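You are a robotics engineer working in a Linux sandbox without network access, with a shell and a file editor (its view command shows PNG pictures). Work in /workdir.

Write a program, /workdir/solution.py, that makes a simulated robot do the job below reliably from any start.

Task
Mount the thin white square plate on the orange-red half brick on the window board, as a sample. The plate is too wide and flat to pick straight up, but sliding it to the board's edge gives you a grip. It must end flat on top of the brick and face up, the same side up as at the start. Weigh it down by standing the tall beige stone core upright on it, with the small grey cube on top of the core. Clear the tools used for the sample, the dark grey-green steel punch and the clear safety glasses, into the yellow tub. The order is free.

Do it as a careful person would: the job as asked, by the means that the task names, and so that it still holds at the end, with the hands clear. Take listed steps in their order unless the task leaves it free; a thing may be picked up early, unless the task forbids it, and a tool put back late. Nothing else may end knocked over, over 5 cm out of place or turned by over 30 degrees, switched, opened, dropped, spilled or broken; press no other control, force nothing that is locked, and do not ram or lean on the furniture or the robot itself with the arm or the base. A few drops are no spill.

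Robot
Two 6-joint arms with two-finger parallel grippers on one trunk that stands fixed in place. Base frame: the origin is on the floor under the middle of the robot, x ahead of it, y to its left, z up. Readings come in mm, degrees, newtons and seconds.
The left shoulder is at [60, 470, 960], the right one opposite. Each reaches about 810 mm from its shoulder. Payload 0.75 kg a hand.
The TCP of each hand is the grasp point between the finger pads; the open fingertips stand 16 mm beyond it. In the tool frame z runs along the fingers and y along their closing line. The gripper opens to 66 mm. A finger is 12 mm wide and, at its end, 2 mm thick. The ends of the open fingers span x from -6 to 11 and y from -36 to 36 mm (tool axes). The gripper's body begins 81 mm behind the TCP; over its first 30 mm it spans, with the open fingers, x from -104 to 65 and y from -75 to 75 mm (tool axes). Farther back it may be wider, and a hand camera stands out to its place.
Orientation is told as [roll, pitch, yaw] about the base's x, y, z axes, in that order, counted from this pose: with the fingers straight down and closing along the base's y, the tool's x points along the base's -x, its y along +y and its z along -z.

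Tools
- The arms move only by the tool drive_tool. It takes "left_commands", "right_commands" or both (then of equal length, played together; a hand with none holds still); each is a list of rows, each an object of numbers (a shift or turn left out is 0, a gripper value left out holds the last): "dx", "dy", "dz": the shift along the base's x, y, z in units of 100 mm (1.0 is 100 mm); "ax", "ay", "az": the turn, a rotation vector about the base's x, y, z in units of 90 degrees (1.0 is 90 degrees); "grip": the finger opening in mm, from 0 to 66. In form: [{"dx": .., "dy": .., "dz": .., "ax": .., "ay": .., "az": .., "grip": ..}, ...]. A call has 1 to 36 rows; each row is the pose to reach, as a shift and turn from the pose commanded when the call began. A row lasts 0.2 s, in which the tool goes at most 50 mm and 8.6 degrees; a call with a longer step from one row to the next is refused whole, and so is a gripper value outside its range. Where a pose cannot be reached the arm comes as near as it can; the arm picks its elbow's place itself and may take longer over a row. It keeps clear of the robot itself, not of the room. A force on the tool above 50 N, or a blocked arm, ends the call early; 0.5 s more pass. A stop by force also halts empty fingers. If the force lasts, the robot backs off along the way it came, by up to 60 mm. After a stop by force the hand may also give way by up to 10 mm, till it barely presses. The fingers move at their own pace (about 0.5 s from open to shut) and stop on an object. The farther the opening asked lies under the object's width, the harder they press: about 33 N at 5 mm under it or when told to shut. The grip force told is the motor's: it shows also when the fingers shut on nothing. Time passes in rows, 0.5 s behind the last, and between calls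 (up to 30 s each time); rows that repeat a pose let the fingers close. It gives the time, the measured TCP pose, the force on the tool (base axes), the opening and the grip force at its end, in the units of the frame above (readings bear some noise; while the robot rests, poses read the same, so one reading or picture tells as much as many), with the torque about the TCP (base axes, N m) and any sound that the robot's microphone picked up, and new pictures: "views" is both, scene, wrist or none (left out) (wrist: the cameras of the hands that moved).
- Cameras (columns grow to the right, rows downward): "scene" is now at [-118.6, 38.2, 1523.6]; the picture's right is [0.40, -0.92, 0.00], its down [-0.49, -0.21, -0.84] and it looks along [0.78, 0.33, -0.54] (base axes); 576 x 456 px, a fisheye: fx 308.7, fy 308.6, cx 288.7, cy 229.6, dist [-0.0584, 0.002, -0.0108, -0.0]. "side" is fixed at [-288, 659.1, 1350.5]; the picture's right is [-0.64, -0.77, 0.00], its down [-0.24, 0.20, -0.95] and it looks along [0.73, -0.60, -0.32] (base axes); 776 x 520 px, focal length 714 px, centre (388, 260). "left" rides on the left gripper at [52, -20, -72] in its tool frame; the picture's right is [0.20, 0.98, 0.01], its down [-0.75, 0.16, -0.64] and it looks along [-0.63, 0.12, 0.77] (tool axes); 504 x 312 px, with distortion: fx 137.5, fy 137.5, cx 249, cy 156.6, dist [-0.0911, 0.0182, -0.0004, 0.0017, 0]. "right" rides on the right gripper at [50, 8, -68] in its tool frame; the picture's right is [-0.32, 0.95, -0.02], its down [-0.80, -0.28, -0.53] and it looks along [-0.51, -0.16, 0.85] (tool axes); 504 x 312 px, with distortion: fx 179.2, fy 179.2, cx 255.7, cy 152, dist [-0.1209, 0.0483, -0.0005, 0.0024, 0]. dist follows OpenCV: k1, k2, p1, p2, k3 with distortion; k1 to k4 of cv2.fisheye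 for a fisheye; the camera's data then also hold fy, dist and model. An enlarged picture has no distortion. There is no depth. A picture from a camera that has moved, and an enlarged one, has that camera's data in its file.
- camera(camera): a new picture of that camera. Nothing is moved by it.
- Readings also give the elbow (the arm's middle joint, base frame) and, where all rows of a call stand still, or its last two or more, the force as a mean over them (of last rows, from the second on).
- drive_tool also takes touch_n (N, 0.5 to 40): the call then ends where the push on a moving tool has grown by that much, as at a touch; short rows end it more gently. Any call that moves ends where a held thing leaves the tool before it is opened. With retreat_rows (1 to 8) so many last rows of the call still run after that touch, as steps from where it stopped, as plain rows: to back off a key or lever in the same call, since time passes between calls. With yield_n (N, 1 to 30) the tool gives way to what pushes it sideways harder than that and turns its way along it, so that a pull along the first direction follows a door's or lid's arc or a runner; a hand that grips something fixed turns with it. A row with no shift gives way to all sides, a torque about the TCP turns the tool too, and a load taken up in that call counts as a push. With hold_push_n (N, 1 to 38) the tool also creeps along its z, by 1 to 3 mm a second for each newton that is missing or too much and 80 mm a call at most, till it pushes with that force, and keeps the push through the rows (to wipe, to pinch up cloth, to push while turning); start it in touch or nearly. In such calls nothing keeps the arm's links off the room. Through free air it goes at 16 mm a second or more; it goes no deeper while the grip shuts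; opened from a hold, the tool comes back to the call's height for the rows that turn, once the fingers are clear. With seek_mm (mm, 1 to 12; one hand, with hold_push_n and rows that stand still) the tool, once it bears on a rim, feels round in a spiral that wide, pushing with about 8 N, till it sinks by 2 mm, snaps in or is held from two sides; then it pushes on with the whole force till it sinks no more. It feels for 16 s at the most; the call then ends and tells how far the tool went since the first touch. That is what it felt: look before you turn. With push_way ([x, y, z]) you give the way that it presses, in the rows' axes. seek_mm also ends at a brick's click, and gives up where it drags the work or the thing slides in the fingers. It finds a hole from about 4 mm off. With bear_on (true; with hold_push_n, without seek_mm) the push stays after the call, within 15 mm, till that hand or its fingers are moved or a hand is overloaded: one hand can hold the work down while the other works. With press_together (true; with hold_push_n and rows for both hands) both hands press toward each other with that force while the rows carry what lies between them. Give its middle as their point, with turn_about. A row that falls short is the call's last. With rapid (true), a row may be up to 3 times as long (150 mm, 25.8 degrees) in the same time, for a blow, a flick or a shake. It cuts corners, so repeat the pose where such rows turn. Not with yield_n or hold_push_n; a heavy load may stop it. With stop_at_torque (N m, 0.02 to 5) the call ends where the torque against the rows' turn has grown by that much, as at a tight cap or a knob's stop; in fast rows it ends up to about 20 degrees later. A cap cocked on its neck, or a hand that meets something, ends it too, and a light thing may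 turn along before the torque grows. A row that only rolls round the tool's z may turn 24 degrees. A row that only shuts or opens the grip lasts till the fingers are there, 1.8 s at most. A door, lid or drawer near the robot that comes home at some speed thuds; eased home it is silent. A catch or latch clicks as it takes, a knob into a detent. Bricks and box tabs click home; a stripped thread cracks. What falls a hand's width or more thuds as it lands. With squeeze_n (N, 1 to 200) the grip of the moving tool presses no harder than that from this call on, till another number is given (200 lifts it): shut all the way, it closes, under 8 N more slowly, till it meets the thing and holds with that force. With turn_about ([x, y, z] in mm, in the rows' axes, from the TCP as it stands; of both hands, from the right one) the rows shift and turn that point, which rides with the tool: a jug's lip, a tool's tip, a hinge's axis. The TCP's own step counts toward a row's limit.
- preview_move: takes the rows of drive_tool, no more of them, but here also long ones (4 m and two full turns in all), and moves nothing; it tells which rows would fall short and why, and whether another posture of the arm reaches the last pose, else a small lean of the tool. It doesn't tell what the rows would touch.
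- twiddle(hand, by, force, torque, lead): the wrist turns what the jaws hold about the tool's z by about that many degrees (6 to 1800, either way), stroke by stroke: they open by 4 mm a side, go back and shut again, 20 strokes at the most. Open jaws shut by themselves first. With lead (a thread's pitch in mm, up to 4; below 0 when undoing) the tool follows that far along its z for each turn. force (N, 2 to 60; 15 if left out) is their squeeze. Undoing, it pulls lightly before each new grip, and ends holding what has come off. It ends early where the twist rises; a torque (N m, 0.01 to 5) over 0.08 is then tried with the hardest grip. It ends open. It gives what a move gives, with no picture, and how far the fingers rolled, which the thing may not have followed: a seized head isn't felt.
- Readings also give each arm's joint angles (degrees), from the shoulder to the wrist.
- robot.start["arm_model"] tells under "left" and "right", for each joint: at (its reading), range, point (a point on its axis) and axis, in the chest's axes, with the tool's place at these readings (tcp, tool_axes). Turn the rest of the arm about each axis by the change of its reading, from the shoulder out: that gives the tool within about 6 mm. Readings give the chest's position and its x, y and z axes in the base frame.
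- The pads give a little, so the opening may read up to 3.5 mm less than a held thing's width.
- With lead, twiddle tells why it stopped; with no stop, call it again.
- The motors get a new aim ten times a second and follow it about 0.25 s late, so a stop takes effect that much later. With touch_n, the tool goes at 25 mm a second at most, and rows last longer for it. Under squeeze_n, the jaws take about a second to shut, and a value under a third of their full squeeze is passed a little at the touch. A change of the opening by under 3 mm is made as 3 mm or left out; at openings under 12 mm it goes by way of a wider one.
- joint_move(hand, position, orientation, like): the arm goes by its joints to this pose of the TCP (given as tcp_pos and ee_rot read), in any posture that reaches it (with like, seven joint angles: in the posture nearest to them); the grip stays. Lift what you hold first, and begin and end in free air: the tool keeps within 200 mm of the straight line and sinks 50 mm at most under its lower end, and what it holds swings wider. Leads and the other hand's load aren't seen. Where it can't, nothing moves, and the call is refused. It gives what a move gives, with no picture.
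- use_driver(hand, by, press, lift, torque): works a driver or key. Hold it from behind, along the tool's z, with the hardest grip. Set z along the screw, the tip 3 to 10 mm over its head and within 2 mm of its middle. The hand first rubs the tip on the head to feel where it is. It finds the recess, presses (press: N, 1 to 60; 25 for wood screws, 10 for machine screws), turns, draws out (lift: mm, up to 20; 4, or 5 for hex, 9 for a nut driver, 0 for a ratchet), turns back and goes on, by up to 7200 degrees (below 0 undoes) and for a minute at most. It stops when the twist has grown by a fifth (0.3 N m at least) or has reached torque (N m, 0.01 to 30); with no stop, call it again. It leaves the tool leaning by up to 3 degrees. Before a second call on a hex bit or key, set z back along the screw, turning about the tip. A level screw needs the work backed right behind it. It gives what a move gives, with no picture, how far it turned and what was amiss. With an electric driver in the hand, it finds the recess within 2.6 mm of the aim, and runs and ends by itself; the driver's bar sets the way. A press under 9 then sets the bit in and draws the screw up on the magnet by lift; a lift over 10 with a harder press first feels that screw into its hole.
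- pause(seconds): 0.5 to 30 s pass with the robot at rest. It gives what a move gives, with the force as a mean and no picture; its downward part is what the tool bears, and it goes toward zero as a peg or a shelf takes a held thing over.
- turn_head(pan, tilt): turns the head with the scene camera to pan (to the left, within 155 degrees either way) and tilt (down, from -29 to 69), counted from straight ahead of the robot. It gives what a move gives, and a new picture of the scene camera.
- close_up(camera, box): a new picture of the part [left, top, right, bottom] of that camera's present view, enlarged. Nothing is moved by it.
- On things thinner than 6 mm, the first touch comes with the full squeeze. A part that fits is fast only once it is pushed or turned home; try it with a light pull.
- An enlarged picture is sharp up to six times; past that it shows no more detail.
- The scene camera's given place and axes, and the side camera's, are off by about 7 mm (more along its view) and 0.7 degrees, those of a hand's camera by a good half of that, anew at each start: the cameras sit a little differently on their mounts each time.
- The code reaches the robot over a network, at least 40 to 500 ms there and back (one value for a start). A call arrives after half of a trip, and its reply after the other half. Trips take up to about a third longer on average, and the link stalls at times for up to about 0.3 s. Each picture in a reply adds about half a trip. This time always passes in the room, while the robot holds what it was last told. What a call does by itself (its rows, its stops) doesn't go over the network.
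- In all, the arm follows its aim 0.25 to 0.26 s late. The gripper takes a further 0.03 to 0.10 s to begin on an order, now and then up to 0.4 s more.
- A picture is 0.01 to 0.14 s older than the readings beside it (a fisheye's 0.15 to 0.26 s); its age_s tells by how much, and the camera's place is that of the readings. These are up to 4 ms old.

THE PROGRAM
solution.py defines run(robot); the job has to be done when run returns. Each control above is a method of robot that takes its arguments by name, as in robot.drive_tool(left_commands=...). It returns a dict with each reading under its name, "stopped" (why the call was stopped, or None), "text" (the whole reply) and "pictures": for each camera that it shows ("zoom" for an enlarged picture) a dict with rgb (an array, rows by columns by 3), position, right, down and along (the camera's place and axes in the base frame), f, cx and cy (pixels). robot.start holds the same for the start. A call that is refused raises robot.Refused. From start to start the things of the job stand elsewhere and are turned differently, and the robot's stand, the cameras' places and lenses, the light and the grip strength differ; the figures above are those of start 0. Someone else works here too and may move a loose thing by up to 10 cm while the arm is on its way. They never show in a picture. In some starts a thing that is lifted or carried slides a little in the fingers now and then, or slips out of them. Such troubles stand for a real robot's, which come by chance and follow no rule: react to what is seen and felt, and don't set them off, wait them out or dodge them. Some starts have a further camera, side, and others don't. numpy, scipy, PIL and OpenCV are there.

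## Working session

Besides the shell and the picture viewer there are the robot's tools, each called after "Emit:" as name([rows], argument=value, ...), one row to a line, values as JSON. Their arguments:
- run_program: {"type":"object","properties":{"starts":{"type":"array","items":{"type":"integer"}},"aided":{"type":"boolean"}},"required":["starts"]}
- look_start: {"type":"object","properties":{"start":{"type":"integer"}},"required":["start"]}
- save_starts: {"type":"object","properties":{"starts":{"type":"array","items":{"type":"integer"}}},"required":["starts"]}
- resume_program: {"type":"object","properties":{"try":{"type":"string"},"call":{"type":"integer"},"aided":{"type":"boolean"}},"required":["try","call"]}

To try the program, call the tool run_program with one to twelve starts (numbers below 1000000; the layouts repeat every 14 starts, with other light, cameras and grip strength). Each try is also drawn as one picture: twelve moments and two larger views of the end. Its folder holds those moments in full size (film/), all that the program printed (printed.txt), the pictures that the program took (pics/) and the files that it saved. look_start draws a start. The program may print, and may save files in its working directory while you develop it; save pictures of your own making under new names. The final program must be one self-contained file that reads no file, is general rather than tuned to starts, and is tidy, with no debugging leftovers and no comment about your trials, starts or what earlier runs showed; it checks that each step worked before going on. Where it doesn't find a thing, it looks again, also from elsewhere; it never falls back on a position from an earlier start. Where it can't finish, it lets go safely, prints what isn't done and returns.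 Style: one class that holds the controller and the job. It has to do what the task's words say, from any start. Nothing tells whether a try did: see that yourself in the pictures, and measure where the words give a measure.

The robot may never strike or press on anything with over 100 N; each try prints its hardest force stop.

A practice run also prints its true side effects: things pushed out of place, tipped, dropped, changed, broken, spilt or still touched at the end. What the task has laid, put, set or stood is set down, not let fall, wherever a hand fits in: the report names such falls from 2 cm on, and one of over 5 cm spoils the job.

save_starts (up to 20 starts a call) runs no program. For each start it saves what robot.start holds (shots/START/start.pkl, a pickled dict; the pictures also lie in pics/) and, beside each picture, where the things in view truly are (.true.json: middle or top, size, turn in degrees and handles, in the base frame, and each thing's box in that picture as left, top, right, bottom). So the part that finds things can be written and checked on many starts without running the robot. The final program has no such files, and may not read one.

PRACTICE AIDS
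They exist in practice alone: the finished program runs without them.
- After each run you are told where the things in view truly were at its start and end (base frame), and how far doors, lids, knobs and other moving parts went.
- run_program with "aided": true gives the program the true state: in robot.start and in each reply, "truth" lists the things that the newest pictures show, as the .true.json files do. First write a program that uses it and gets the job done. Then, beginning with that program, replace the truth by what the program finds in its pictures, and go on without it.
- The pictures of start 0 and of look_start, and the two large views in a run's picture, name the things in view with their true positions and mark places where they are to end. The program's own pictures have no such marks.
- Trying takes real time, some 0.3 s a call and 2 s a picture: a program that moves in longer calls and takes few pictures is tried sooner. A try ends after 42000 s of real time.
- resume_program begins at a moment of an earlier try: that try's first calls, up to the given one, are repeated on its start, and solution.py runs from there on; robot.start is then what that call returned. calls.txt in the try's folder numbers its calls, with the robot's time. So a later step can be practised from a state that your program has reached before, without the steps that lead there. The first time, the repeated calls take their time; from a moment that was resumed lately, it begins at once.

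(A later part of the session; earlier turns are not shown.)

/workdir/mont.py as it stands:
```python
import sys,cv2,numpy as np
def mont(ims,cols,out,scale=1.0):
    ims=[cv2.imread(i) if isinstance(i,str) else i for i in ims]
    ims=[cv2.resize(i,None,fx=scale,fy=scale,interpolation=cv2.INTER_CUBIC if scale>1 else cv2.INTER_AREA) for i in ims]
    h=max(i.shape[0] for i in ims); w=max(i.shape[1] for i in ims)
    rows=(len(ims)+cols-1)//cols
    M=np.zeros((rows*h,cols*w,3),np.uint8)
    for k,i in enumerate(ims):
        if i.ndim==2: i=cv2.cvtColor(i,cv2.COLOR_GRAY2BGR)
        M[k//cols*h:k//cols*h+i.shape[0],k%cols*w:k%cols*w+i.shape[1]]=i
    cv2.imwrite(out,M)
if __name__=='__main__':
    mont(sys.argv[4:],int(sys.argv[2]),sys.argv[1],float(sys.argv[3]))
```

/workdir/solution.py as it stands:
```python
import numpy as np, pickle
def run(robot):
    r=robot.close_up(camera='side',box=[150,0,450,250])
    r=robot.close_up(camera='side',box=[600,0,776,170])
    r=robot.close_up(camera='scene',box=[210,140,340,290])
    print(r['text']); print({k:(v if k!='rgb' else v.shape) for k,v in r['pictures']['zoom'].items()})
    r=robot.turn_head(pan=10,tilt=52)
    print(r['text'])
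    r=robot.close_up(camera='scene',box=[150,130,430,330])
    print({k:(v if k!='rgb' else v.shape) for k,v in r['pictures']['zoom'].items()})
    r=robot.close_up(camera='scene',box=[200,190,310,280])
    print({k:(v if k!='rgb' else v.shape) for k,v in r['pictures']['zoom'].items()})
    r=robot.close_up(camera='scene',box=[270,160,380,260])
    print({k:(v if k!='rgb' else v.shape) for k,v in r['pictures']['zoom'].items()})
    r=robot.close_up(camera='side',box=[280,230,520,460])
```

View /workdir/v/a.png

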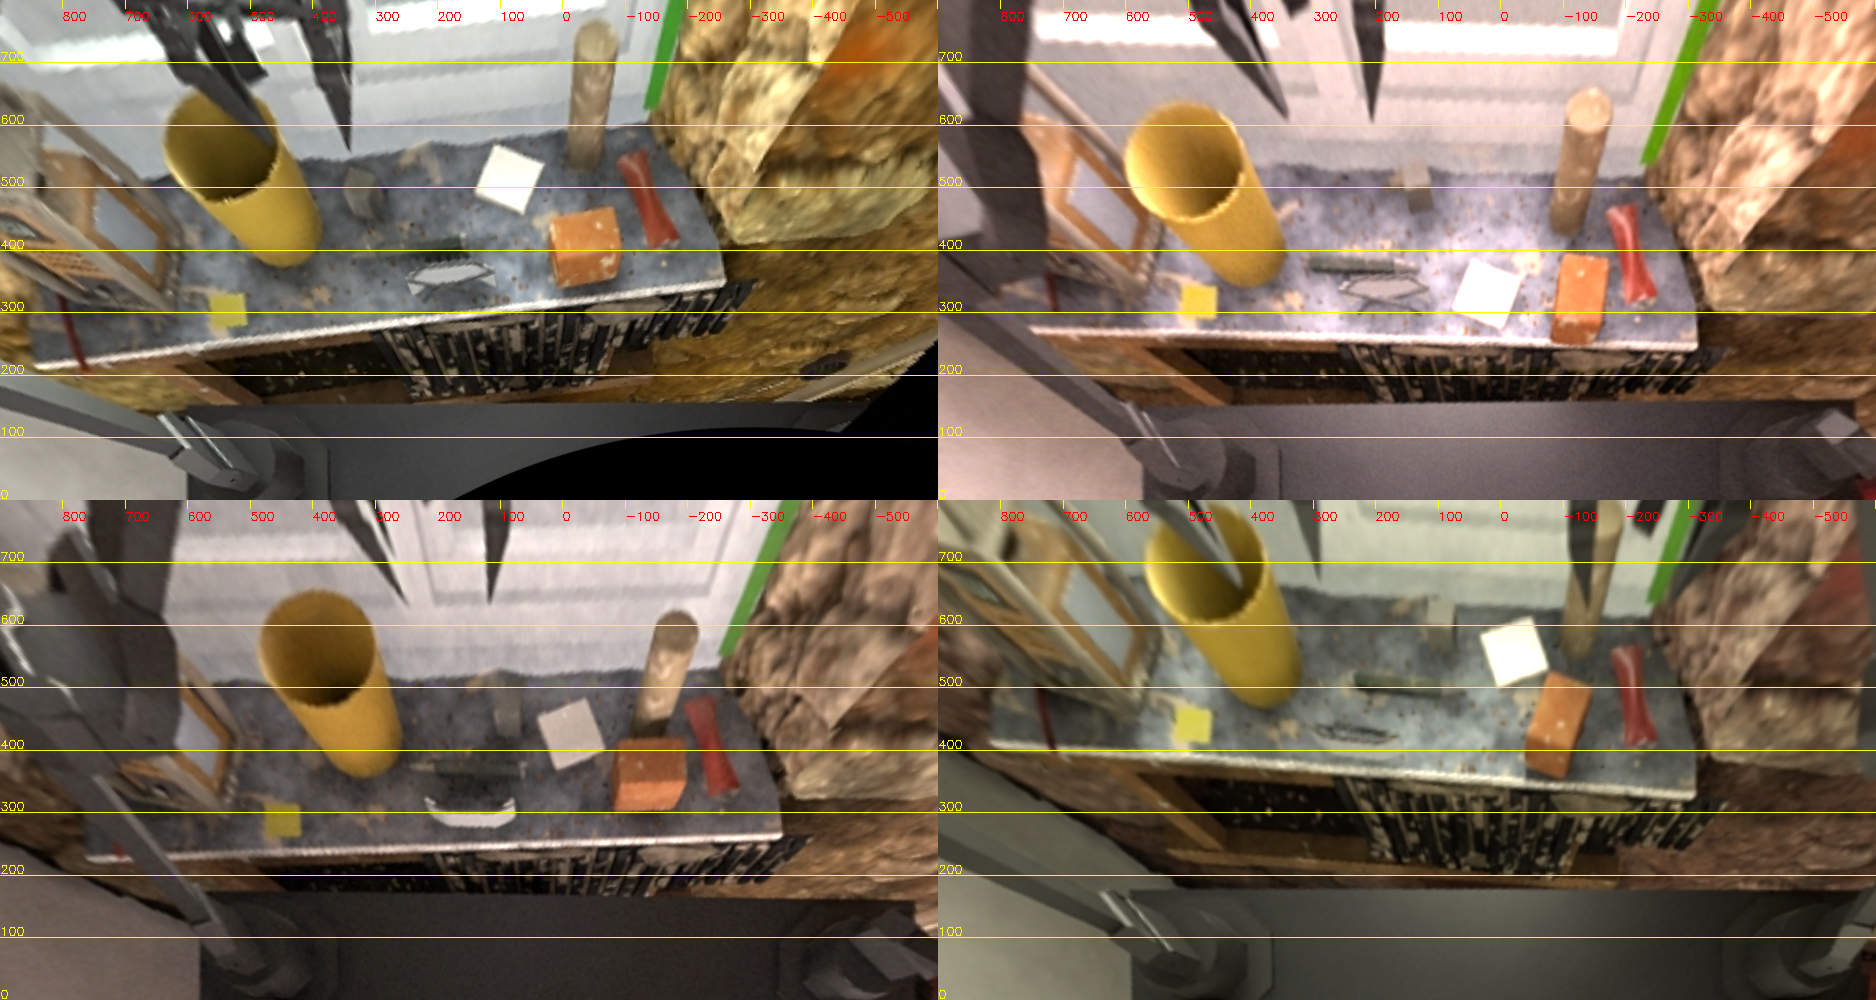

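View /workdir/runs/002_start0/film.png

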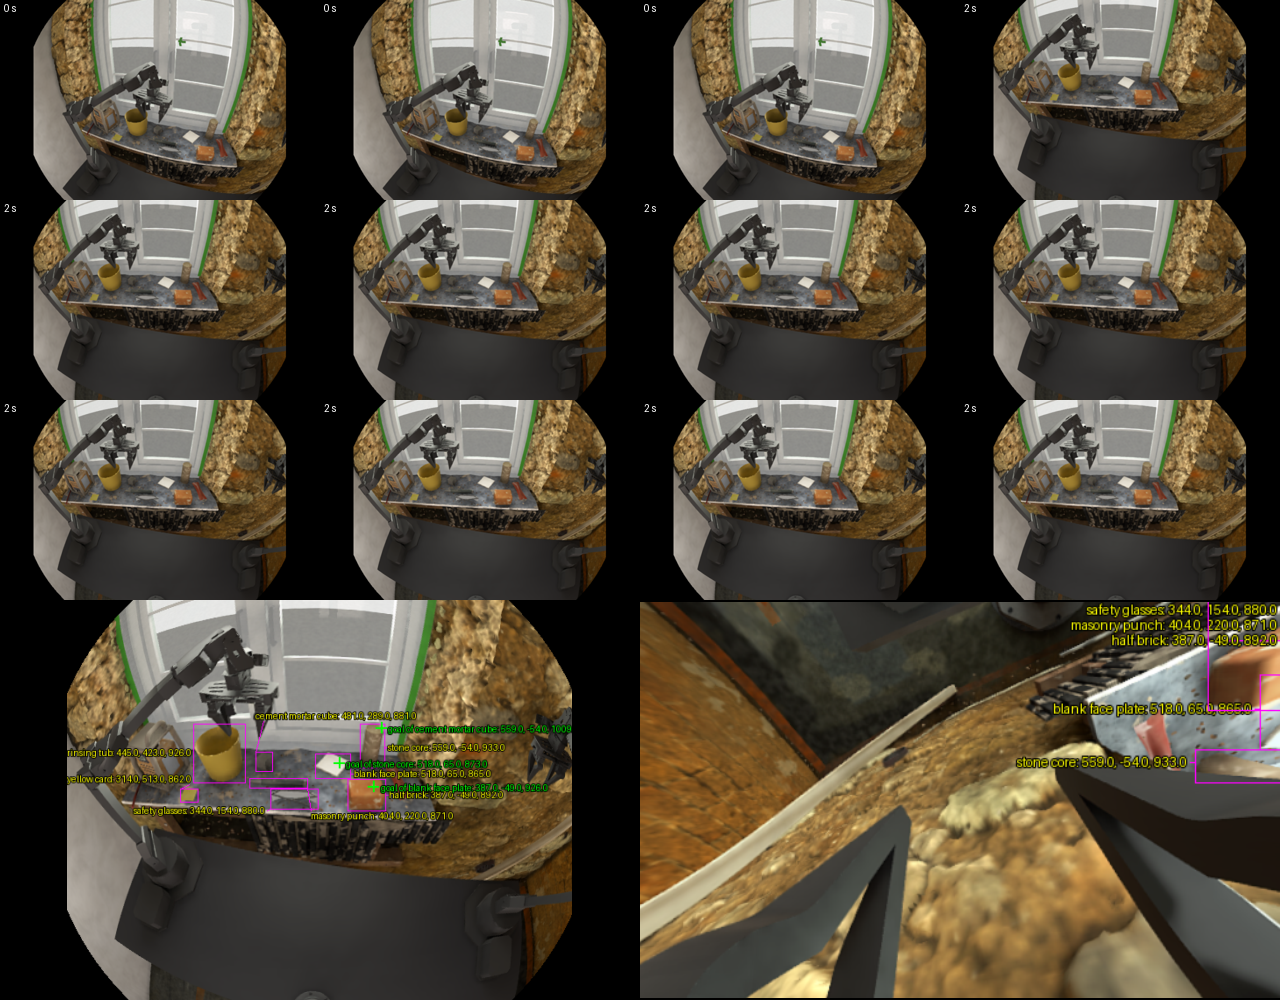

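```bash
cd /workdir; cat > kin.py <<'E'
import numpy as np, pickle, time
from scipy.spatial.transform import Rotation as Rot
DOWN=np.diag([-1.,1.,-1.])
def rot(ax,deg): return Rot.from_euler(ax,deg,degrees=True).as_matrix()
SH={'left':np.array([60,470,960.]),'right':np.array([60,-470,960.])}
SG={'left':-1,'right':1}
L1=np.hypot(300,59.55); OFF=np.degrees(np.arctan2(59.55,300)); L2=300.; L3=199.7
T0=np.array([[0,0,1.],[0,1,0],[-1,0,0]])
def fk(hand,q):
    s=SG[hand]
    R1=rot('z',s*q[0]); R2=R1@rot('y',q[1]); e=SH[hand]+R2@[59.55,0,300]
    R3=R2@rot('y',q[2]-90); w=e+R3@[300,0,0]
    R6=R3@rot('x',s*q[3])@rot('y',q[4])@rot('x',s*q[5])
    return w+R6@[L3,0,0],R6@T0
def ik(hand,p,R,flip=False):
    s=SG[hand]; w=p-R[:,2]*L3-SH[hand]; d=np.linalg.norm(w)
    if d>L1+L2-0.5: return None
    a=np.degrees(np.arctan2(w[1],w[0])); el=np.degrees(np.arctan2(w[2],np.hypot(*w[:2])))
    A=np.degrees(np.arccos((L1**2+d*d-L2**2)/(2*L1*d))); B=np.degrees(np.arccos((L2**2+d*d-L1**2)/(2*L2*d)))
    q2=90-el-A-OFF; fp=B-el; q3=fp+90-q2
    M=(rot('z',a)@rot('y',fp)).T@R@T0.T
    q4,q5,q6=Rot.from_matrix(M).as_euler('XYX',degrees=True)
    if flip: q4,q5,q6=(q4+360)%360-180,-q5,(q6+360)%360-180
    return np.array([s*a,q2,q3,s*q4,q5,s*q6])
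def rq(r,hand): return np.delete(np.array(r[hand+'_joint angles']),2)
def rpose(r,hand): return np.array(r[hand+'_tcp_pos']),rot('xyz',r[hand+'_ee_rot'])@DOWN
def aim(az,lean,spin):
    """fingers lean by `lean` toward azimuth az; spin = yaw of the upright hand"""
    return rot('z',az)@rot('y',-lean)@rot('z',spin-az)@DOWN
E
cat > dev.py <<'E'
class Dev:
    def __init__(s,robot):
        s.robot=robot; s.r=robot.start; s.log=[]
        s.cmd={h:rpose(s.r,h) for h in SH}
    def rec(s,tag,r):
        s.log.append((tag,r,dict(s.cmd)))
        if 'left_tcp_pos' in r: s.r=r
        return r
    def go(s,hand,p,R=None,grip=None,step=30,astep=7,hold=1,fromread=False,**kw):
        p0,R0=rpose(s.r,hand) if fromread else s.cmd[hand]; p=np.array(p,float); R=R0 if R is None else R
        d=p-p0; v=Rot.from_matrix(R@R0.T).as_rotvec(degrees=True)
        n=int(max(1,np.ceil(np.linalg.norm(d)/step),np.ceil(np.linalg.norm(v)/astep)))
        rows=[]
        for t in list(np.arange(1,n+1)/n)+[1]*hold:
            row=dict(zip(['dx','dy','dz','ax','ay','az'],map(float,np.r_[d*t/100,v*t/90])))
            if grip is not None: row['grip']=grip
            rows.append(row)
        r=s.robot.drive_tool(**{hand+'_commands':rows},**kw); s.cmd[hand]=(p,R)
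        s.rec('go',r); pp,RR=rpose(r,hand)
        print(f"t{r['t']} {hand} {p.round()} err",(pp-p).round(1),Rot.from_matrix(RR@R.T).as_rotvec(degrees=True).round(1),'F',r[hand+'_contact_force'],'w',r[hand+'_gripper_width'],'q',rq(r,hand).round(),r['stopped'] or '')
        return r
    def save(s): pickle.dump((s.robot.start,s.log),open('log.pkl','wb'))
E
cat > e1.py <<'E'
def run(robot):
    np.set_printoptions(suppress=True)
    d=Dev(robot)
    d.rec('head',robot.turn_head(pan=12,tilt=50))
    d.go('left',[200,250,1200],aim(-57,20,-57))
    d.rec('scene',robot.camera(camera='scene'))
    for b in [[100,150,260,310],[210,150,370,310],[320,170,480,330]]:
        d.rec('map',robot.close_up(camera='scene',box=b))
    rng=np.random.default_rng(1)
    for i in range(26):
        while True:
            p=np.array([rng.uniform(300,420),rng.uniform(-50,350),rng.uniform(1050,1080)])
            az=np.degrees(np.arctan2(p[1]-470,p[0]-60))
            R=aim(az+rng.uniform(-60,70),rng.uniform(-10,50),az+rng.uniform(-100,100))
            q=ik('left',p,R)
            if q is not None and 20<q[4]<120 and q[2]>35: break
        r=d.go('left',p,R,hold=2,views='wrist')
        pf,Rf=fk('left',rq(r,'left')); pp,RR=rpose(r,'left')
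        print('   fk diff',(pf-pp).round(1),Rot.from_matrix(RR@Rf.T).as_rotvec(degrees=True).round(1))
    d.save()
E
cat kin.py dev.py e1.py > solution.py
```

```text
(no output)
```

Emit:
run_program(starts=[0,3,9], aided=true)

```text
start 0: the program ran to its end; ended at 83 s after 32 calls; force stops 0; side effects: none; picture: runs/003_start0/film.png
truly, at the start (base frame, mm): safety glasses middle [344.0, 154.0, 880.0], turned 96.0 degrees; rinsing tub middle [445.0, 423.0, 926.0], turned 28.0 degrees; masonry punch middle [404.0, 220.0, 871.0], turned -83.0 degrees; blank face plate middle [518.0, 65.0, 865.0], turned -113.0 degrees; half brick middle [387.0, -49.0, 892.0], turned 11.0 degrees; stone core middle [559.0, -54.0, 933.0], turned 47.0 degrees; cement mortar cube middle [481.0, 289.0, 881.0], turned 73.0 degrees; yellow card middle [314.0, 513.0, 862.0], its own corners [[286.0, 537.0, 861.0], [293.0, 483.0, 861.0], [342.0, 489.0, 861.0], [336.0, 543.0, 861.0]], 100% lying open
truly, at the end (base frame, mm): safety glasses middle [344.0, 154.0, 880.0], turned 96.0 degrees; rinsing tub middle [445.0, 423.0, 926.0], turned 28.0 degrees; masonry punch middle [404.0, 220.0, 871.0], turned -83.0 degrees; blank face plate middle [518.0, 65.0, 865.0], turned -113.0 degrees; half brick middle [387.0, -49.0, 892.0], turned 11.0 degrees; stone core middle [559.0, -54.0, 933.0], turned 47.0 degrees; cement mortar cube middle [481.0, 289.0, 881.0], turned 73.0 degrees; yellow card middle [314.0, 513.0, 862.0], its own corners [[286.0, 537.0, 861.0], [293.0, 483.0, 861.0], [342.0, 489.0, 861.0], [336.0, 543.0, 861.0]], 100% lying open; laser level middle [384.0, 657.0, 981.0], turned -97.0 degrees
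truly, parts that move: laser level head turns from 0 (shut) to 360 (open) degrees: 0 at the start, 0 to 0 on the way, 0 at the end
.  2. 94. -5.] 
   fk diff [-0.2 -0.2  0.2] [0.  0.  0.1]
t40.8 left [ 407.  119. 1068.] err [-4.1  3.3 -1.6] [1.  0.2 0.2] F [-13.9, 10.1, -6.3] w 66.0 q [35. 17. 71. 28. 81. 72.] 
   fk diff [-0.1  0.2  0.2] [0.  0.  0.1]
t45.7 left [ 399.  304. 1070.] err [ 1.3  0.5 -5.3] [ 0.1  2.2 -0.7] F [13.5, -5.2, 5.1] w 66.0 q [ 14. -13. 110.  27.  59. -79.] 
   fk diff [ 0.2 -0.1  0.1] [-0.1  0.1  0.1]
t47.7 left [ 313.  203. 1061.] err [-2.7  4.3 -1.5] [-0.1  0.8 -0.5] F [-5.1, 12.1, -7.5] w 66.0 q [ 57. -13. 109. -21.  64.   2.] 
   fk diff [-0.2  0.1 -0.2] [ 0.  -0.1 -0. ]
t50.0 left [ 404.  203. 1074.] err [-4.2  2.7 -1.6] [ 0.   1.4 -0.3] F [-12.3, 7.5, -8.6] w 66.0 q [ 34.   0.  90.   9.  70. -66.] 
   fk diff [ 0.3  0.3 -0. ] [-0.1  0.1 -0.1]
t52.4 left [ 384.    1. 1061.] err [-1.7  4.  -4.5] [ 0.4  0.9 -0.3] F [-12.6, 16.2, -6.2] w 66.0 q [ 54.  22.  64.   4.  64. -12.] 
   fk diff [ 0.2  0.4 -0.5] [-0.1 -0.1  0. ]
t55.5 left [ 370.  286. 1072.] err [ 1.  -0.6 -5.8] [-0.3  1.5 -0.2] F [11.8, -7.6, 4.4] w 66.0 q [ 28.  -9. 101.   6.  74. -30.] 
   fk diff [-0.3 -0.1 -0.1] [-0.1 -0.1  0.1]
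t58.3 left [ 313.   31. 1059.] err [-2.6  5.  -3.2] [ 0.1  0.4 -0.2] F [-11.3, 20.3, -11.1] w 66.0 q [59. 24. 58.  3. 90. 14.] 
   fk diff [ 0.3 -0.1  0.4] [0.1 0.  0. ]
t62.4 left [ 417.  260. 1074.] err [-0.2 -2.4 -9.2] [ 1.2  0.6 -0.2] F [12.0, -11.2, 5.1] w 66.0 q [ 40.  -1.  94. -20.  71.  96.] 
   fk diff [-0.5 -0.   0.1] [ 0. -0. -0.]
t68.4 left [ 383.  150. 1052.] err [-1.7  4.  -0.7] [0.  1.7 0.5] F [-13.9, 14.1, -9.4] w 66.0 q [ 44.  17.  68.   1.  93. -74.] 
   fk diff [0.2 0.2 0. ] [-0.1  0.   0.1]
t70.2 left [ 361.  264. 1059.] err [-1.4 -0.9 -6.7] [ 1.   2.6 -0.4] F [10.2, -10.7, 6.1] w 66.0 q [ 43.  -7. 102. -15.  74. -60.] 
   fk diff [-0.1  0.1  0.2] [-0.  0.  0.]
t74.5 left [ 416.  111. 1059.] err [-2.2  2.  -1.1] [-0.1 -0.2 -0.4] F [-20.6, 19.5, -13.6] w 66.0 q [ 45.  35.  39.   2. 108.  46.] 
   fk diff [-0.4 -0.3  0.1] [ 0.  -0.   0.1]
t77.0 left [ 323.  107. 1057.] err [ -0.4  -0.5 -12.5] [ 1.6  0.5 -0. ] F [9.1, -14.7, 4.5] w 66.0 q [ 59.  13.  77. -11.  84. 100.] 
   fk diff [-0.3 -0.4 -0.1] [ 0.1 -0.1  0.1]
t79.1 left [ 375.  227. 1066.] err [ 0.4 -0.7 -7.2] [1.2 0.7 0.1] F [12.4, -10.2, 6.7] w 66.0 q [35. -0. 92.  5. 77. 86.] 
   fk diff [-0.1  0.1 -0.1] [-0.1 -0.1  0. ]
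t83.1 left [ 324.  345. 1073.] err [ 0.5  0.2 -1.3] [-0.5  1.3 -0.2] F [11.3, -6.0, 5.8] w 66.0 q [ 18. -29. 120.  12.  64. -34.] 
   fk diff [-0.2  0.  -0.3] [-0.1 -0.1  0.1]

start 3: the program ran to its end; ended at 82 s after 32 calls; force stops 0; side effects: none; picture: runs/003_start3/film.png
truly, at the start (base frame, mm): safety glasses middle [314.0, 172.0, 893.0], turned 91.0 degrees; rinsing tub middle [406.0, 395.0, 939.0], turned 3.0 degrees; masonry punch middle [371.0, 212.0, 884.0], turned 87.0 degrees; blank face plate middle [327.0, 18.0, 878.0], turned -112.0 degrees; half brick middle [294.0, -121.0, 905.0], turned 82.0 degrees; stone core middle [448.0, -110.0, 946.0], turned 95.0 degrees; cement mortar cube middle [483.0, 123.0, 894.0], turned 103.0 degrees; long batten middle [182.0, -1026.0, 987.0], turned -92.0 degrees
truly, at the end (base frame, mm): safety glasses middle [314.0, 172.0, 893.0], turned 91.0 degrees; rinsing tub middle [406.0, 395.0, 939.0], turned 3.0 degrees; masonry punch middle [371.0, 212.0, 884.0], turned 87.0 degrees; blank face plate middle [327.0, 18.0, 878.0], turned -112.0 degrees; half brick middle [294.0, -121.0, 905.0], turned 82.0 degrees; stone core middle [448.0, -110.0, 946.0], turned 95.0 degrees; cement mortar cube middle [483.0, 123.0, 894.0], turned 103.0 degrees; yellow card middle [324.0, 476.0, 875.0], its own corners [[300.0, 504.0, 874.0], [298.0, 449.0, 874.0], [347.0, 447.0, 874.0], [350.0, 502.0, 874.0]], 100% lying open; laser level middle [415.0, 607.0, 994.0], turned -106.0 degrees; offcut of red cord middle [423.0, 703.0, 879.0]; long batten middle [182.0, -1026.0, 987.0], turned -92.0 degrees
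truly, parts that move: laser level head turns from 0 (shut) to 360 (open) degrees: 0 at the start, 0 to 0 on the way, 0 at the end; front window right casement turns from 0 (shut) to 75 (open) degrees: 0 at the start, 0 to 0 on the way, 0 at the end
82.  2. 95. -5.] 
   fk diff [-0.1  0.2  0.1] [-0.  -0.1  0. ]
t40.4 left [ 407.  119. 1068.] err [-3.1  3.3  2.8] [ 0.2 -0.6  0.2] F [-4.5, 2.9, 0.8] w 66.1 q [34. 16. 72. 28. 80. 71.] 
   fk diff [-0.2 -0.3 -0.3] [ 0.  -0.   0.1]
t45.2 left [ 399.  304. 1070.] err [ 1.4  1.6 -3.2] [ 0.2  2.2 -0.6] F [14.0, -1.8, 5.2] w 66.1 q [ 14. -13. 110.  27.  60. -79.] 
   fk diff [-0.3 -0.3 -0.3] [-0.  -0.1  0.1]
t47.2 left [ 313.  203. 1061.] err [-2.9  5.1 -0. ] [-0.3  0.9 -0.5] F [-5.2, 11.3, -9.0] w 66.1 q [ 57. -14. 109. -21.  65.   2.] 
   fk diff [-0.1  0.3 -0.4] [-0.  -0.1 -0. ]
t49.5 left [ 404.  203. 1074.] err [-4.4  3.4  1. ] [ 0.3  1.8 -0.6] F [-9.8, 6.8, -5.1] w 66.1 q [ 34.   0.  89.   9.  71. -66.] 
   fk diff [ 0.1  0.1 -0.2] [-0.   0.1 -0. ]
t51.9 left [ 384.    1. 1061.] err [-1.2  4.4 -2.5] [ 0.1  1.2 -0.6] F [-13.1, 17.5, -8.6] w 66.1 q [ 54.  22.  64.   5.  65. -12.] 
   fk diff [-0.1  0.2 -0.3] [-0.1  0.   0. ]
t54.9 left [ 370.  286. 1072.] err [ 0.8 -0.4 -1.3] [-0.3  1.8 -0.4] F [12.5, -7.3, 4.2] w 66.1 q [ 28.  -9. 100.   6.  75. -30.] 
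   fk diff [-0.   0.6 -0.1] [-0.1 -0.  -0.1]
t57.7 left [ 313.   31. 1059.] err [-0.7  4.6 -0.1] [-0.2  0.7 -0.2] F [-11.6, 20.5, -11.2] w 66.1 q [58. 24. 57.  4. 91. 14.] 
   fk diff [-0.1  0.2 -0.4] [-0. -0. -0.]
t61.7 left [ 417.  260. 1074.] err [-0.1 -1.1 -5.1] [ 1.1  0.5 -0.7] F [12.6, -10.6, 4.1] w 66.1 q [ 40.  -1.  94. -20.  72.  96.] 
   fk diff [ 0.3  0.  -0.3] [ 0. -0.  0.]
t67.8 left [ 383.  150. 1052.] err [-2.2  5.2  0.6] [0.6 1.9 0.3] F [-13.9, 13.5, -10.3] w 66.1 q [ 44.  17.  68.   1.  94. -74.] 
   fk diff [ 0.2 -0.   0.5] [0.1 0.1 0.1]
t69.6 left [ 361.  264. 1059.] err [ 0.9  1.  -5.3] [ 0.8  2.5 -0.3] F [10.9, -10.6, 6.5] w 66.1 q [ 42.  -8. 102. -15.  74. -60.] 
   fk diff [-0.   0.2  0.5] [ 0.  0. -0.]
t73.8 left [ 416.  111. 1059.] err [-20.7 -11.3   5.7] [-0.7  0.5 -2.6] F [-28.4, 8.6, -2.2] w 66.1 q [ 47.  34.  38.   3. 109.  46.] 
   fk diff [-0.2 -0.  -0.3] [-0.  -0.1  0. ]
t76.2 left [ 323.  107. 1057.] err [ 0.2 -0.1 -9.6] [ 1.6  0.4 -0.2] F [10.1, -17.2, 6.3] w 66.1 q [ 59.  13.  77. -11.  84. 100.] 
   fk diff [ 0.1 -0.3 -0. ] [ 0.1 -0.   0.1]
t78.3 left [ 375.  227. 1066.] err [-1.5 -1.4 -5.5] [1.2 0.4 0.3] F [12.0, -8.2, 5.0] w 66.1 q [36. -1. 92.  4. 77. 86.] 
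   fk diff [-0.2  0.5 -0.3] [-0.1 -0.1 -0. ]
t82.3 left [ 324.  345. 1073.] err [0.7 1.4 1.6] [-0.5  1.4 -0.3] F [10.1, -6.6, 5.6] w 66.1 q [ 18. -30. 119.  12.  65. -34.] 
   fk diff [-0.4 -0.2 -0. ] [-0.  0.  0.]

start 9: the program ran to its end; ended at 81 s after 32 calls; force stops 0; side effects: none; picture: runs/003_start9/film.png
truly, at the start (base frame, mm): safety glasses middle [390.0, 250.0, 887.0], turned -81.0 degrees; rinsing tub middle [466.0, 430.0, 934.0], turned 19.0 degrees; masonry punch middle [451.0, 244.0, 879.0], turned -94.0 degrees; blank face plate middle [432.0, 59.0, 873.0], turned 109.0 degrees; half brick middle [426.0, -73.0, 899.0], turned 6.0 degrees; stone core middle [558.0, 11.0, 941.0], turned 61.0 degrees; cement mortar cube middle [530.0, 188.0, 888.0], turned 104.0 degrees; yellow card middle [363.0, 514.0, 869.0], its own corners [[336.0, 539.0, 869.0], [341.0, 484.0, 869.0], [391.0, 489.0, 869.0], [385.0, 544.0, 869.0]], 100% lying open
truly, at the end (base frame, mm): safety glasses middle [390.0, 250.0, 887.0], turned -81.0 degrees; rinsing tub middle [466.0, 430.0, 934.0], turned 19.0 degrees; masonry punch middle [451.0, 244.0, 879.0], turned -94.0 degrees; blank face plate middle [432.0, 59.0, 873.0], turned 109.0 degrees; half brick middle [426.0, -73.0, 899.0], turned 6.0 degrees; stone core middle [558.0, 11.0, 941.0], turned 61.0 degrees; cement mortar cube middle [530.0, 188.0, 888.0], turned 104.0 degrees; yellow card middle [363.0, 514.0, 869.0], its own corners [[336.0, 539.0, 869.0], [341.0, 484.0, 869.0], [391.0, 489.0, 869.0], [385.0, 544.0, 869.0]], 100% lying open; laser level middle [434.0, 657.0, 989.0], turned -98.0 degrees; offcut of red cord middle [368.0, 741.0, 873.0]
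truly, parts that move: laser level head turns from 0 (shut) to 360 (open) degrees: 0 at the start, 0 to 0 on the way, 0 at the end
.  2. 94. -4.] 
   fk diff [ 0.   0.1 -0.4] [-0.  -0.1  0. ]
t39.8 left [ 407.  119. 1068.] err [-3.8  2.6  0.4] [ 0.7 -0.4 -0. ] F [-10.4, 7.0, -1.7] w 66.0 q [35. 16. 71. 28. 81. 71.] 
   fk diff [0.3 0.2 0.3] [ 0.1 -0.   0. ]
t44.6 left [ 399.  304. 1070.] err [ 0.6  0.4 -5.5] [ 0.1  2.3 -0.8] F [15.3, -4.1, 5.3] w 66.0 q [ 14. -13. 110.  27.  59. -79.] 
   fk diff [0.1 0.1 0.1] [-0.1  0.  -0. ]
t46.6 left [ 313.  203. 1061.] err [-2.9  4.1  0.5] [-0.3  0.8 -0.5] F [-5.5, 12.4, -8.4] w 66.0 q [ 57. -13. 109. -21.  65.   2.] 
   fk diff [ 0. -0. -0.] [-0.1 -0.   0. ]
t48.8 left [ 404.  203. 1074.] err [-4.3  3.5 -1.3] [ 0.1  1.2 -0.3] F [-14.2, 8.1, -10.4] w 66.0 q [ 34.   0.  90.   8.  70. -66.] 
   fk diff [-0.  -0.3  0.6] [-0.1  0.1  0.1]
t51.2 left [ 384.    1. 1061.] err [-1.8  4.2 -4. ] [ 0.2  0.9 -0.3] F [-13.6, 18.6, -7.5] w 66.0 q [ 54.  22.  65.   4.  64. -11.] 
   fk diff [0.1 0.4 0.4] [-0.1 -0.   0. ]
t54.2 left [ 370.  286. 1072.] err [ 2.  -1.5 -6.1] [-0.2  1.4 -0.3] F [13.1, -7.9, 4.5] w 66.0 q [ 28.  -9. 101.   6.  73. -30.] 
   fk diff [ 0.1  0.1 -0.4] [-0.1 -0.   0. ]
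t57.0 left [ 313.   31. 1059.] err [-1.8  3.7 -1.5] [-0.3  0.2 -0.1] F [-12.1, 21.5, -11.5] w 66.0 q [59. 24. 57.  3. 90. 14.] 
   fk diff [-0.4  0.1 -0.5] [-0.2 -0.1  0. ]
t61.0 left [ 417.  260. 1074.] err [-0.1 -3.3 -9.1] [ 1.1  0.8 -0.5] F [11.6, -9.7, 2.1] w 66.0 q [ 40.  -1.  94. -20.  71.  96.] 
   fk diff [-0.2 -0.3 -0.4] [-0.  -0.1  0.1]
t67.0 left [ 383.  150. 1052.] err [-2.5  4.2 -0.5] [0.4 1.8 0.5] F [-14.7, 15.1, -9.8] w 66.0 q [ 44.  17.  68.   1.  93. -74.] 
   fk diff [0.  0.3 0. ] [-0.1 -0.1  0.1]
t68.8 left [ 361.  264. 1059.] err [-0.4 -1.2 -5.7] [ 0.9  2.5 -0.5] F [11.6, -11.3, 6.9] w 66.0 q [ 43.  -7. 102. -15.  74. -60.] 
   fk diff [ 0.2  0.  -0.2] [-0.1 -0.   0. ]
t73.0 left [ 416.  111. 1059.] err [-2.8  2.2 -1.2] [ 0.2 -0.2 -0.4] F [-22.3, 21.8, -14.7] w 66.0 q [ 45.  35.  39.   2. 108.  46.] 
   fk diff [-0.4 -0.2  0.2] [ 0.1 -0.   0.1]
t75.4 left [ 323.  107. 1057.] err [  0.2   0.1 -12.2] [ 1.8  0.3 -0.2] F [11.2, -18.2, 6.5] w 66.0 q [ 59.  13.  77. -12.  84. 100.] 
   fk diff [-0.  -0.4 -0.2] [ 0.1 -0.   0.1]
t77.4 left [ 375.  227. 1066.] err [ 0.5 -0.2 -8.1] [1.3 0.7 0.1] F [15.1, -10.7, 6.9] w 66.0 q [35. -0. 92.  5. 77. 85.] 
   fk diff [0.2 0.1 0.2] [-0.  0.  0.]
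t81.4 left [ 324.  345. 1073.] err [ 0.5  1.4 -1.1] [-0.5  1.3 -0.4] F [12.6, -5.1, 7.7] w 66.0 q [ 18. -30. 120.  12.  64. -34.] 
   fk diff [-0.   0.2 -0. ] [-0.1  0.   0.1]
```

```bash
cd /workdir; ls runs runs/*start3; head -30 runs/*start3/printed.txt
```

```text
runs:
002_start0
003_start0
003_start3
003_start9

runs/003_start3:
calls.txt
film
film.png
log.pkl
pics
printed.txt
solution.py
t3.8 left [ 200.  250. 1200.] err [ 0.3 -1.2  1.6] [ 0.2  1.1 -0.4] F [4.2, -9.1, 13.2] w 66.1 q [ 57. -25.  89.   1.  97.  -0.] 
t6.9 left [ 361.  330. 1054.] err [-3.  2.  5.] [-0.9  0.9 -0.1] F [-8.7, 4.7, -4.8] w 66.1 q [ 29.  -8. 100.  -7.  86. -11.] 
   fk diff [-0.2  0.1  0.2] [ 0.  -0.   0.1]
t9.6 left [ 399.  114. 1066.] err [-2.1  6.4  1.1] [ 0.   1.1 -0.1] F [-14.5, 10.1, -7.2] w 66.1 q [33. 15. 75. 34. 79. -9.] 
   fk diff [-0.1 -0.   0.2] [0.  0.  0.1]
t11.8 left [ 340.  265. 1059.] err [ 2.8  3.1 -2.9] [-0.   1.9  0.7] F [13.6, -8.5, 4.5] w 66.1 q [ 35.  -0.  91.   1.  93. -20.] 
   fk diff [0.  0.2 0.4] [-0.1  0.   0.1]
t15.6 left [ 324.   55. 1073.] err [-2.9  5.3 -0.8] [ 0.7 -0.2  0.2] F [-9.9, 14.9, -8.1] w 66.1 q [54. 14. 72.  8. 78. 92.] 
   fk diff [ 0.1 -0.1 -0.3] [-0.1 -0.   0. ]
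t18.0 left [ 415.  240. 1066.] err [-1.7  3.1 -4.4] [ 0.9  0.4 -0.3] F [-4.3, 1.3, -3.9] w 66.1 q [33. 13. 73. -1. 95. 94.] 
   fk diff [0.2 0.1 0.2] [ 0.1  0.  -0.1]
t20.8 left [ 362.   -4. 1069.] err [-1.1  2.6 -2.2] [ 0.2 -0.2  0.1] F [3.0, -4.5, 5.2] w 66.1 q [ 64.  30.  50. -20.  82.  90.] 
   fk diff [-0.  -0.2 -0.7] [-0.1 -0.   0.1]
t23.1 left [ 305.  161. 1064.] err [ 0.8  0.7 -5.5] [0.7 0.4 0.7] F [11.0, -11.6, 2.7] w 66.1 q [39. -2. 98. 26. 74. 54.] 
   fk diff [ 0.1 -0.   0.4] [ 0.  -0.1  0. ]
t25.1 left [ 371.   54. 1075.] err [-1.5  5.  -1.1] [-0.1  0.1  0.4] F [-11.3, 17.1, -9.3] w 66.1 q [54. 17. 66. -2. 76. 52.] 
   fk diff [0.3 0.2 0.4] [-0. -0. -0.]
t27.7 left [ 318.  278. 1070.] err [ 1.7 -0.5 -0.6] [ 0.1  0.2 -0.3] F [10.9, -9.1, 5.1] w 66.1 q [37. -8. 97. -1. 90. 61.] 
   fk diff [-0.1  0.1 -0.2] [-0.  0. -0.]
t31.5 left [ 323.  -17. 1076.] err [-2.7  4.9 -1.8] [ 0.3  1.5 -0.2] F [-4.9, 21.4, -7.6] w 66.1 q [ 74.  25.  62. -38.  76.  10.] 
   fk diff [ 0.3 -0.  -0.1] [-0.1  0.   0. ]
t33.8 left [ 333.  -47. 1069.] err [-4.1  3.8 -3.2] [ 1.2  1.6 -0.5] F [-8.3, 20.2, -7.2] w 66.1 q [ 70.  25.  61. -27.  66. -31.] 
   fk diff [ 0.1  0.5 -0.3] [-0.1 -0.  -0.1]
t36.8 left [ 326.  206. 1074.] err [ 2.5 -1.7 -4.5] [ 0.3  1.4 -0.2] F [12.7, -13.0, 5.6] w 66.1 q [44.  5. 82.  2. 95. -5.] 
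   fk diff [-0.1  0.2  0.1] [-0.  -0.1  0. ]
t40.4 left [ 407.  119. 1068.] err [-3.1  3.3  2.8] [ 0.2 -0.6  0.2] F [-4.5, 2.9, 0.8] w 66.1 q [34. 16. 72. 28. 80. 71.] 
   fk diff [-0.2 -0.3 -0.3] [ 0.  -0.   0.1]
t45.2 left [ 399.  304. 1070.] err [ 1.4  1.6 -3.2] [ 0.2  2.2 -0.6] F [14.0, -1.8, 5.2] w 66.1 q [ 14. -13. 110.  27.  60. -79.] 
   fk diff [-0.3 -0.3 -0.3] [-0.  -0.1  0.1]
t47.2 left [ 313.  203. 1061.] err [-2.9  5.1 -0. ] [-0.3  0.9 -0.5] F [-5.2, 11.3, -9.0] w 66.1 q [ 57. -14. 109. -21.  65.   2.] 
```

```bash
cd /workdir; cat > t3.py <<'E'
from lib import *; from kin import *
st,log=pickle.load(open('runs/003_start0/log.pkl','rb'))
def jac(hand,q):
    p,R=fk(hand,q); J=np.zeros((6,6))
    for i in range(6):
        d=q.copy(); d[i]+=0.01; p2,R2=fk(hand,d)
        J[:3,i]=(p2-p)/1000/np.radians(.01); J[3:,i]=Rot.from_matrix(R2@R.T).as_rotvec()/np.radians(.01)
    return J
np.set_printoptions(precision=2)
for tag,r,cmd in log[:22]:
    if tag=='go':
        q=rq(r,'left'); tau=jac('left',q).T@np.r_[r['left_contact_force'],r['left_moment']]
        print(tau, q-ik('left',*cmd['left']))
ims=[r['pictures']['left']['rgb'][:,:,::-1] for t,r,c in log if t=='go' and 'left' in r['pictures']]
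mont(ims[:9],3,'v/a.png')
print(log[-1][1].keys())
E
python3 t3.py
```

```text
[ 0.01 -0.33 -4.2  -0.   -2.27  0.03] [-0.72  0.73 -0.59  0.85  0.56 -0.25]
[ 0.5  -1.74 -1.65  0.24  0.3  -0.01] [-0.53 -1.15  0.17  1.02  0.48 -1.  ]
[ 1.37  0.81  4.48 -0.8   3.59  0.02] [-0.38 -0.5   1.26  0.45  0.05 -0.02]
[-0.23  0.03 -3.79  0.03 -3.    0.03] [-0.72  1.29 -0.37  0.84  0.32 -0.64]
[-0.35  2.25  6.06 -0.47  4.2   0.02] [ 0.36 -0.69  1.12 -0.84 -0.12  0.25]
[ 0.4   1.78  3.43  0.33  1.44 -0.03] [ 0.51 -0.05  1.24 -0.55 -0.32  0.36]
[-1.52  2.46  6.37  0.46  5.49  0.02] [ 0.   -0.75  1.63 -0.05 -0.18  0.34]
[-0.91 -0.33 -4.95  0.64 -3.58  0.02] [ 0.33  0.51  0.54 -0.78 -0.66  0.87]
[-0.16  2.52  6.41  0.18  4.09  0.05] [-0.08 -0.42  0.9   0.01 -0.3   0.37]
[ 0.59 -0.08 -4.62  0.19 -3.42 -0.01] [ 0.26  0.91 -0.4  -0.18 -0.12 -0.1 ]
[-2.43  1.08  5.25  0.85  4.67  0.09] [-0.1  -1.11  2.26  1.04 -0.49 -0.03]
[-1.75  2.28  6.15  0.56  4.36  0.02] [ 0.04 -0.09  0.28  1.44  0.81 -0.93]
[ 0.35 -0.39 -4.5   0.15 -3.38 -0.06] [-0.26  1.09 -0.19  0.72  0.09 -0.63]
[ 1.6   1.5   5.24 -0.67  3.96 -0.09] [ 0.23 -0.75  1.06 -0.82  0.21  0.45]
[-0.41 -0.29 -4.73  0.73 -2.77 -0.03] [-0.61  1.65 -1.08  0.56  2.03 -0.64]
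[-1.55  1.04  5.07  0.27  2.58  0.04] [-0.59 -0.87  0.91  1.25 -0.11 -1.33]
[ 0.61  1.71  5.49 -0.2   2.91  0.  ] [-0.46 -0.21  0.35  0.93  1.1  -0.63]
dict_keys(['stopped', 'text', 't', 'left_tcp_pos', 'left_ee_rot', 'left_contact_force', 'left_mean force', 'left_moment', 'left_gripper_width', 'left_grip_force', 'left_joint angles', 'left_elbow', 'right_tcp_pos', 'right_ee_rot', 'right_contact_force', 'right_mean force', 'right_moment', 'right_gripper_width', 'right_grip_force', 'right_joint angles', 'right_elbow', "left joints allow a turn about the tool's z of", 'chest position', 'chest axes', 'head pan, tilt', 'truth', 'pictures'])
```

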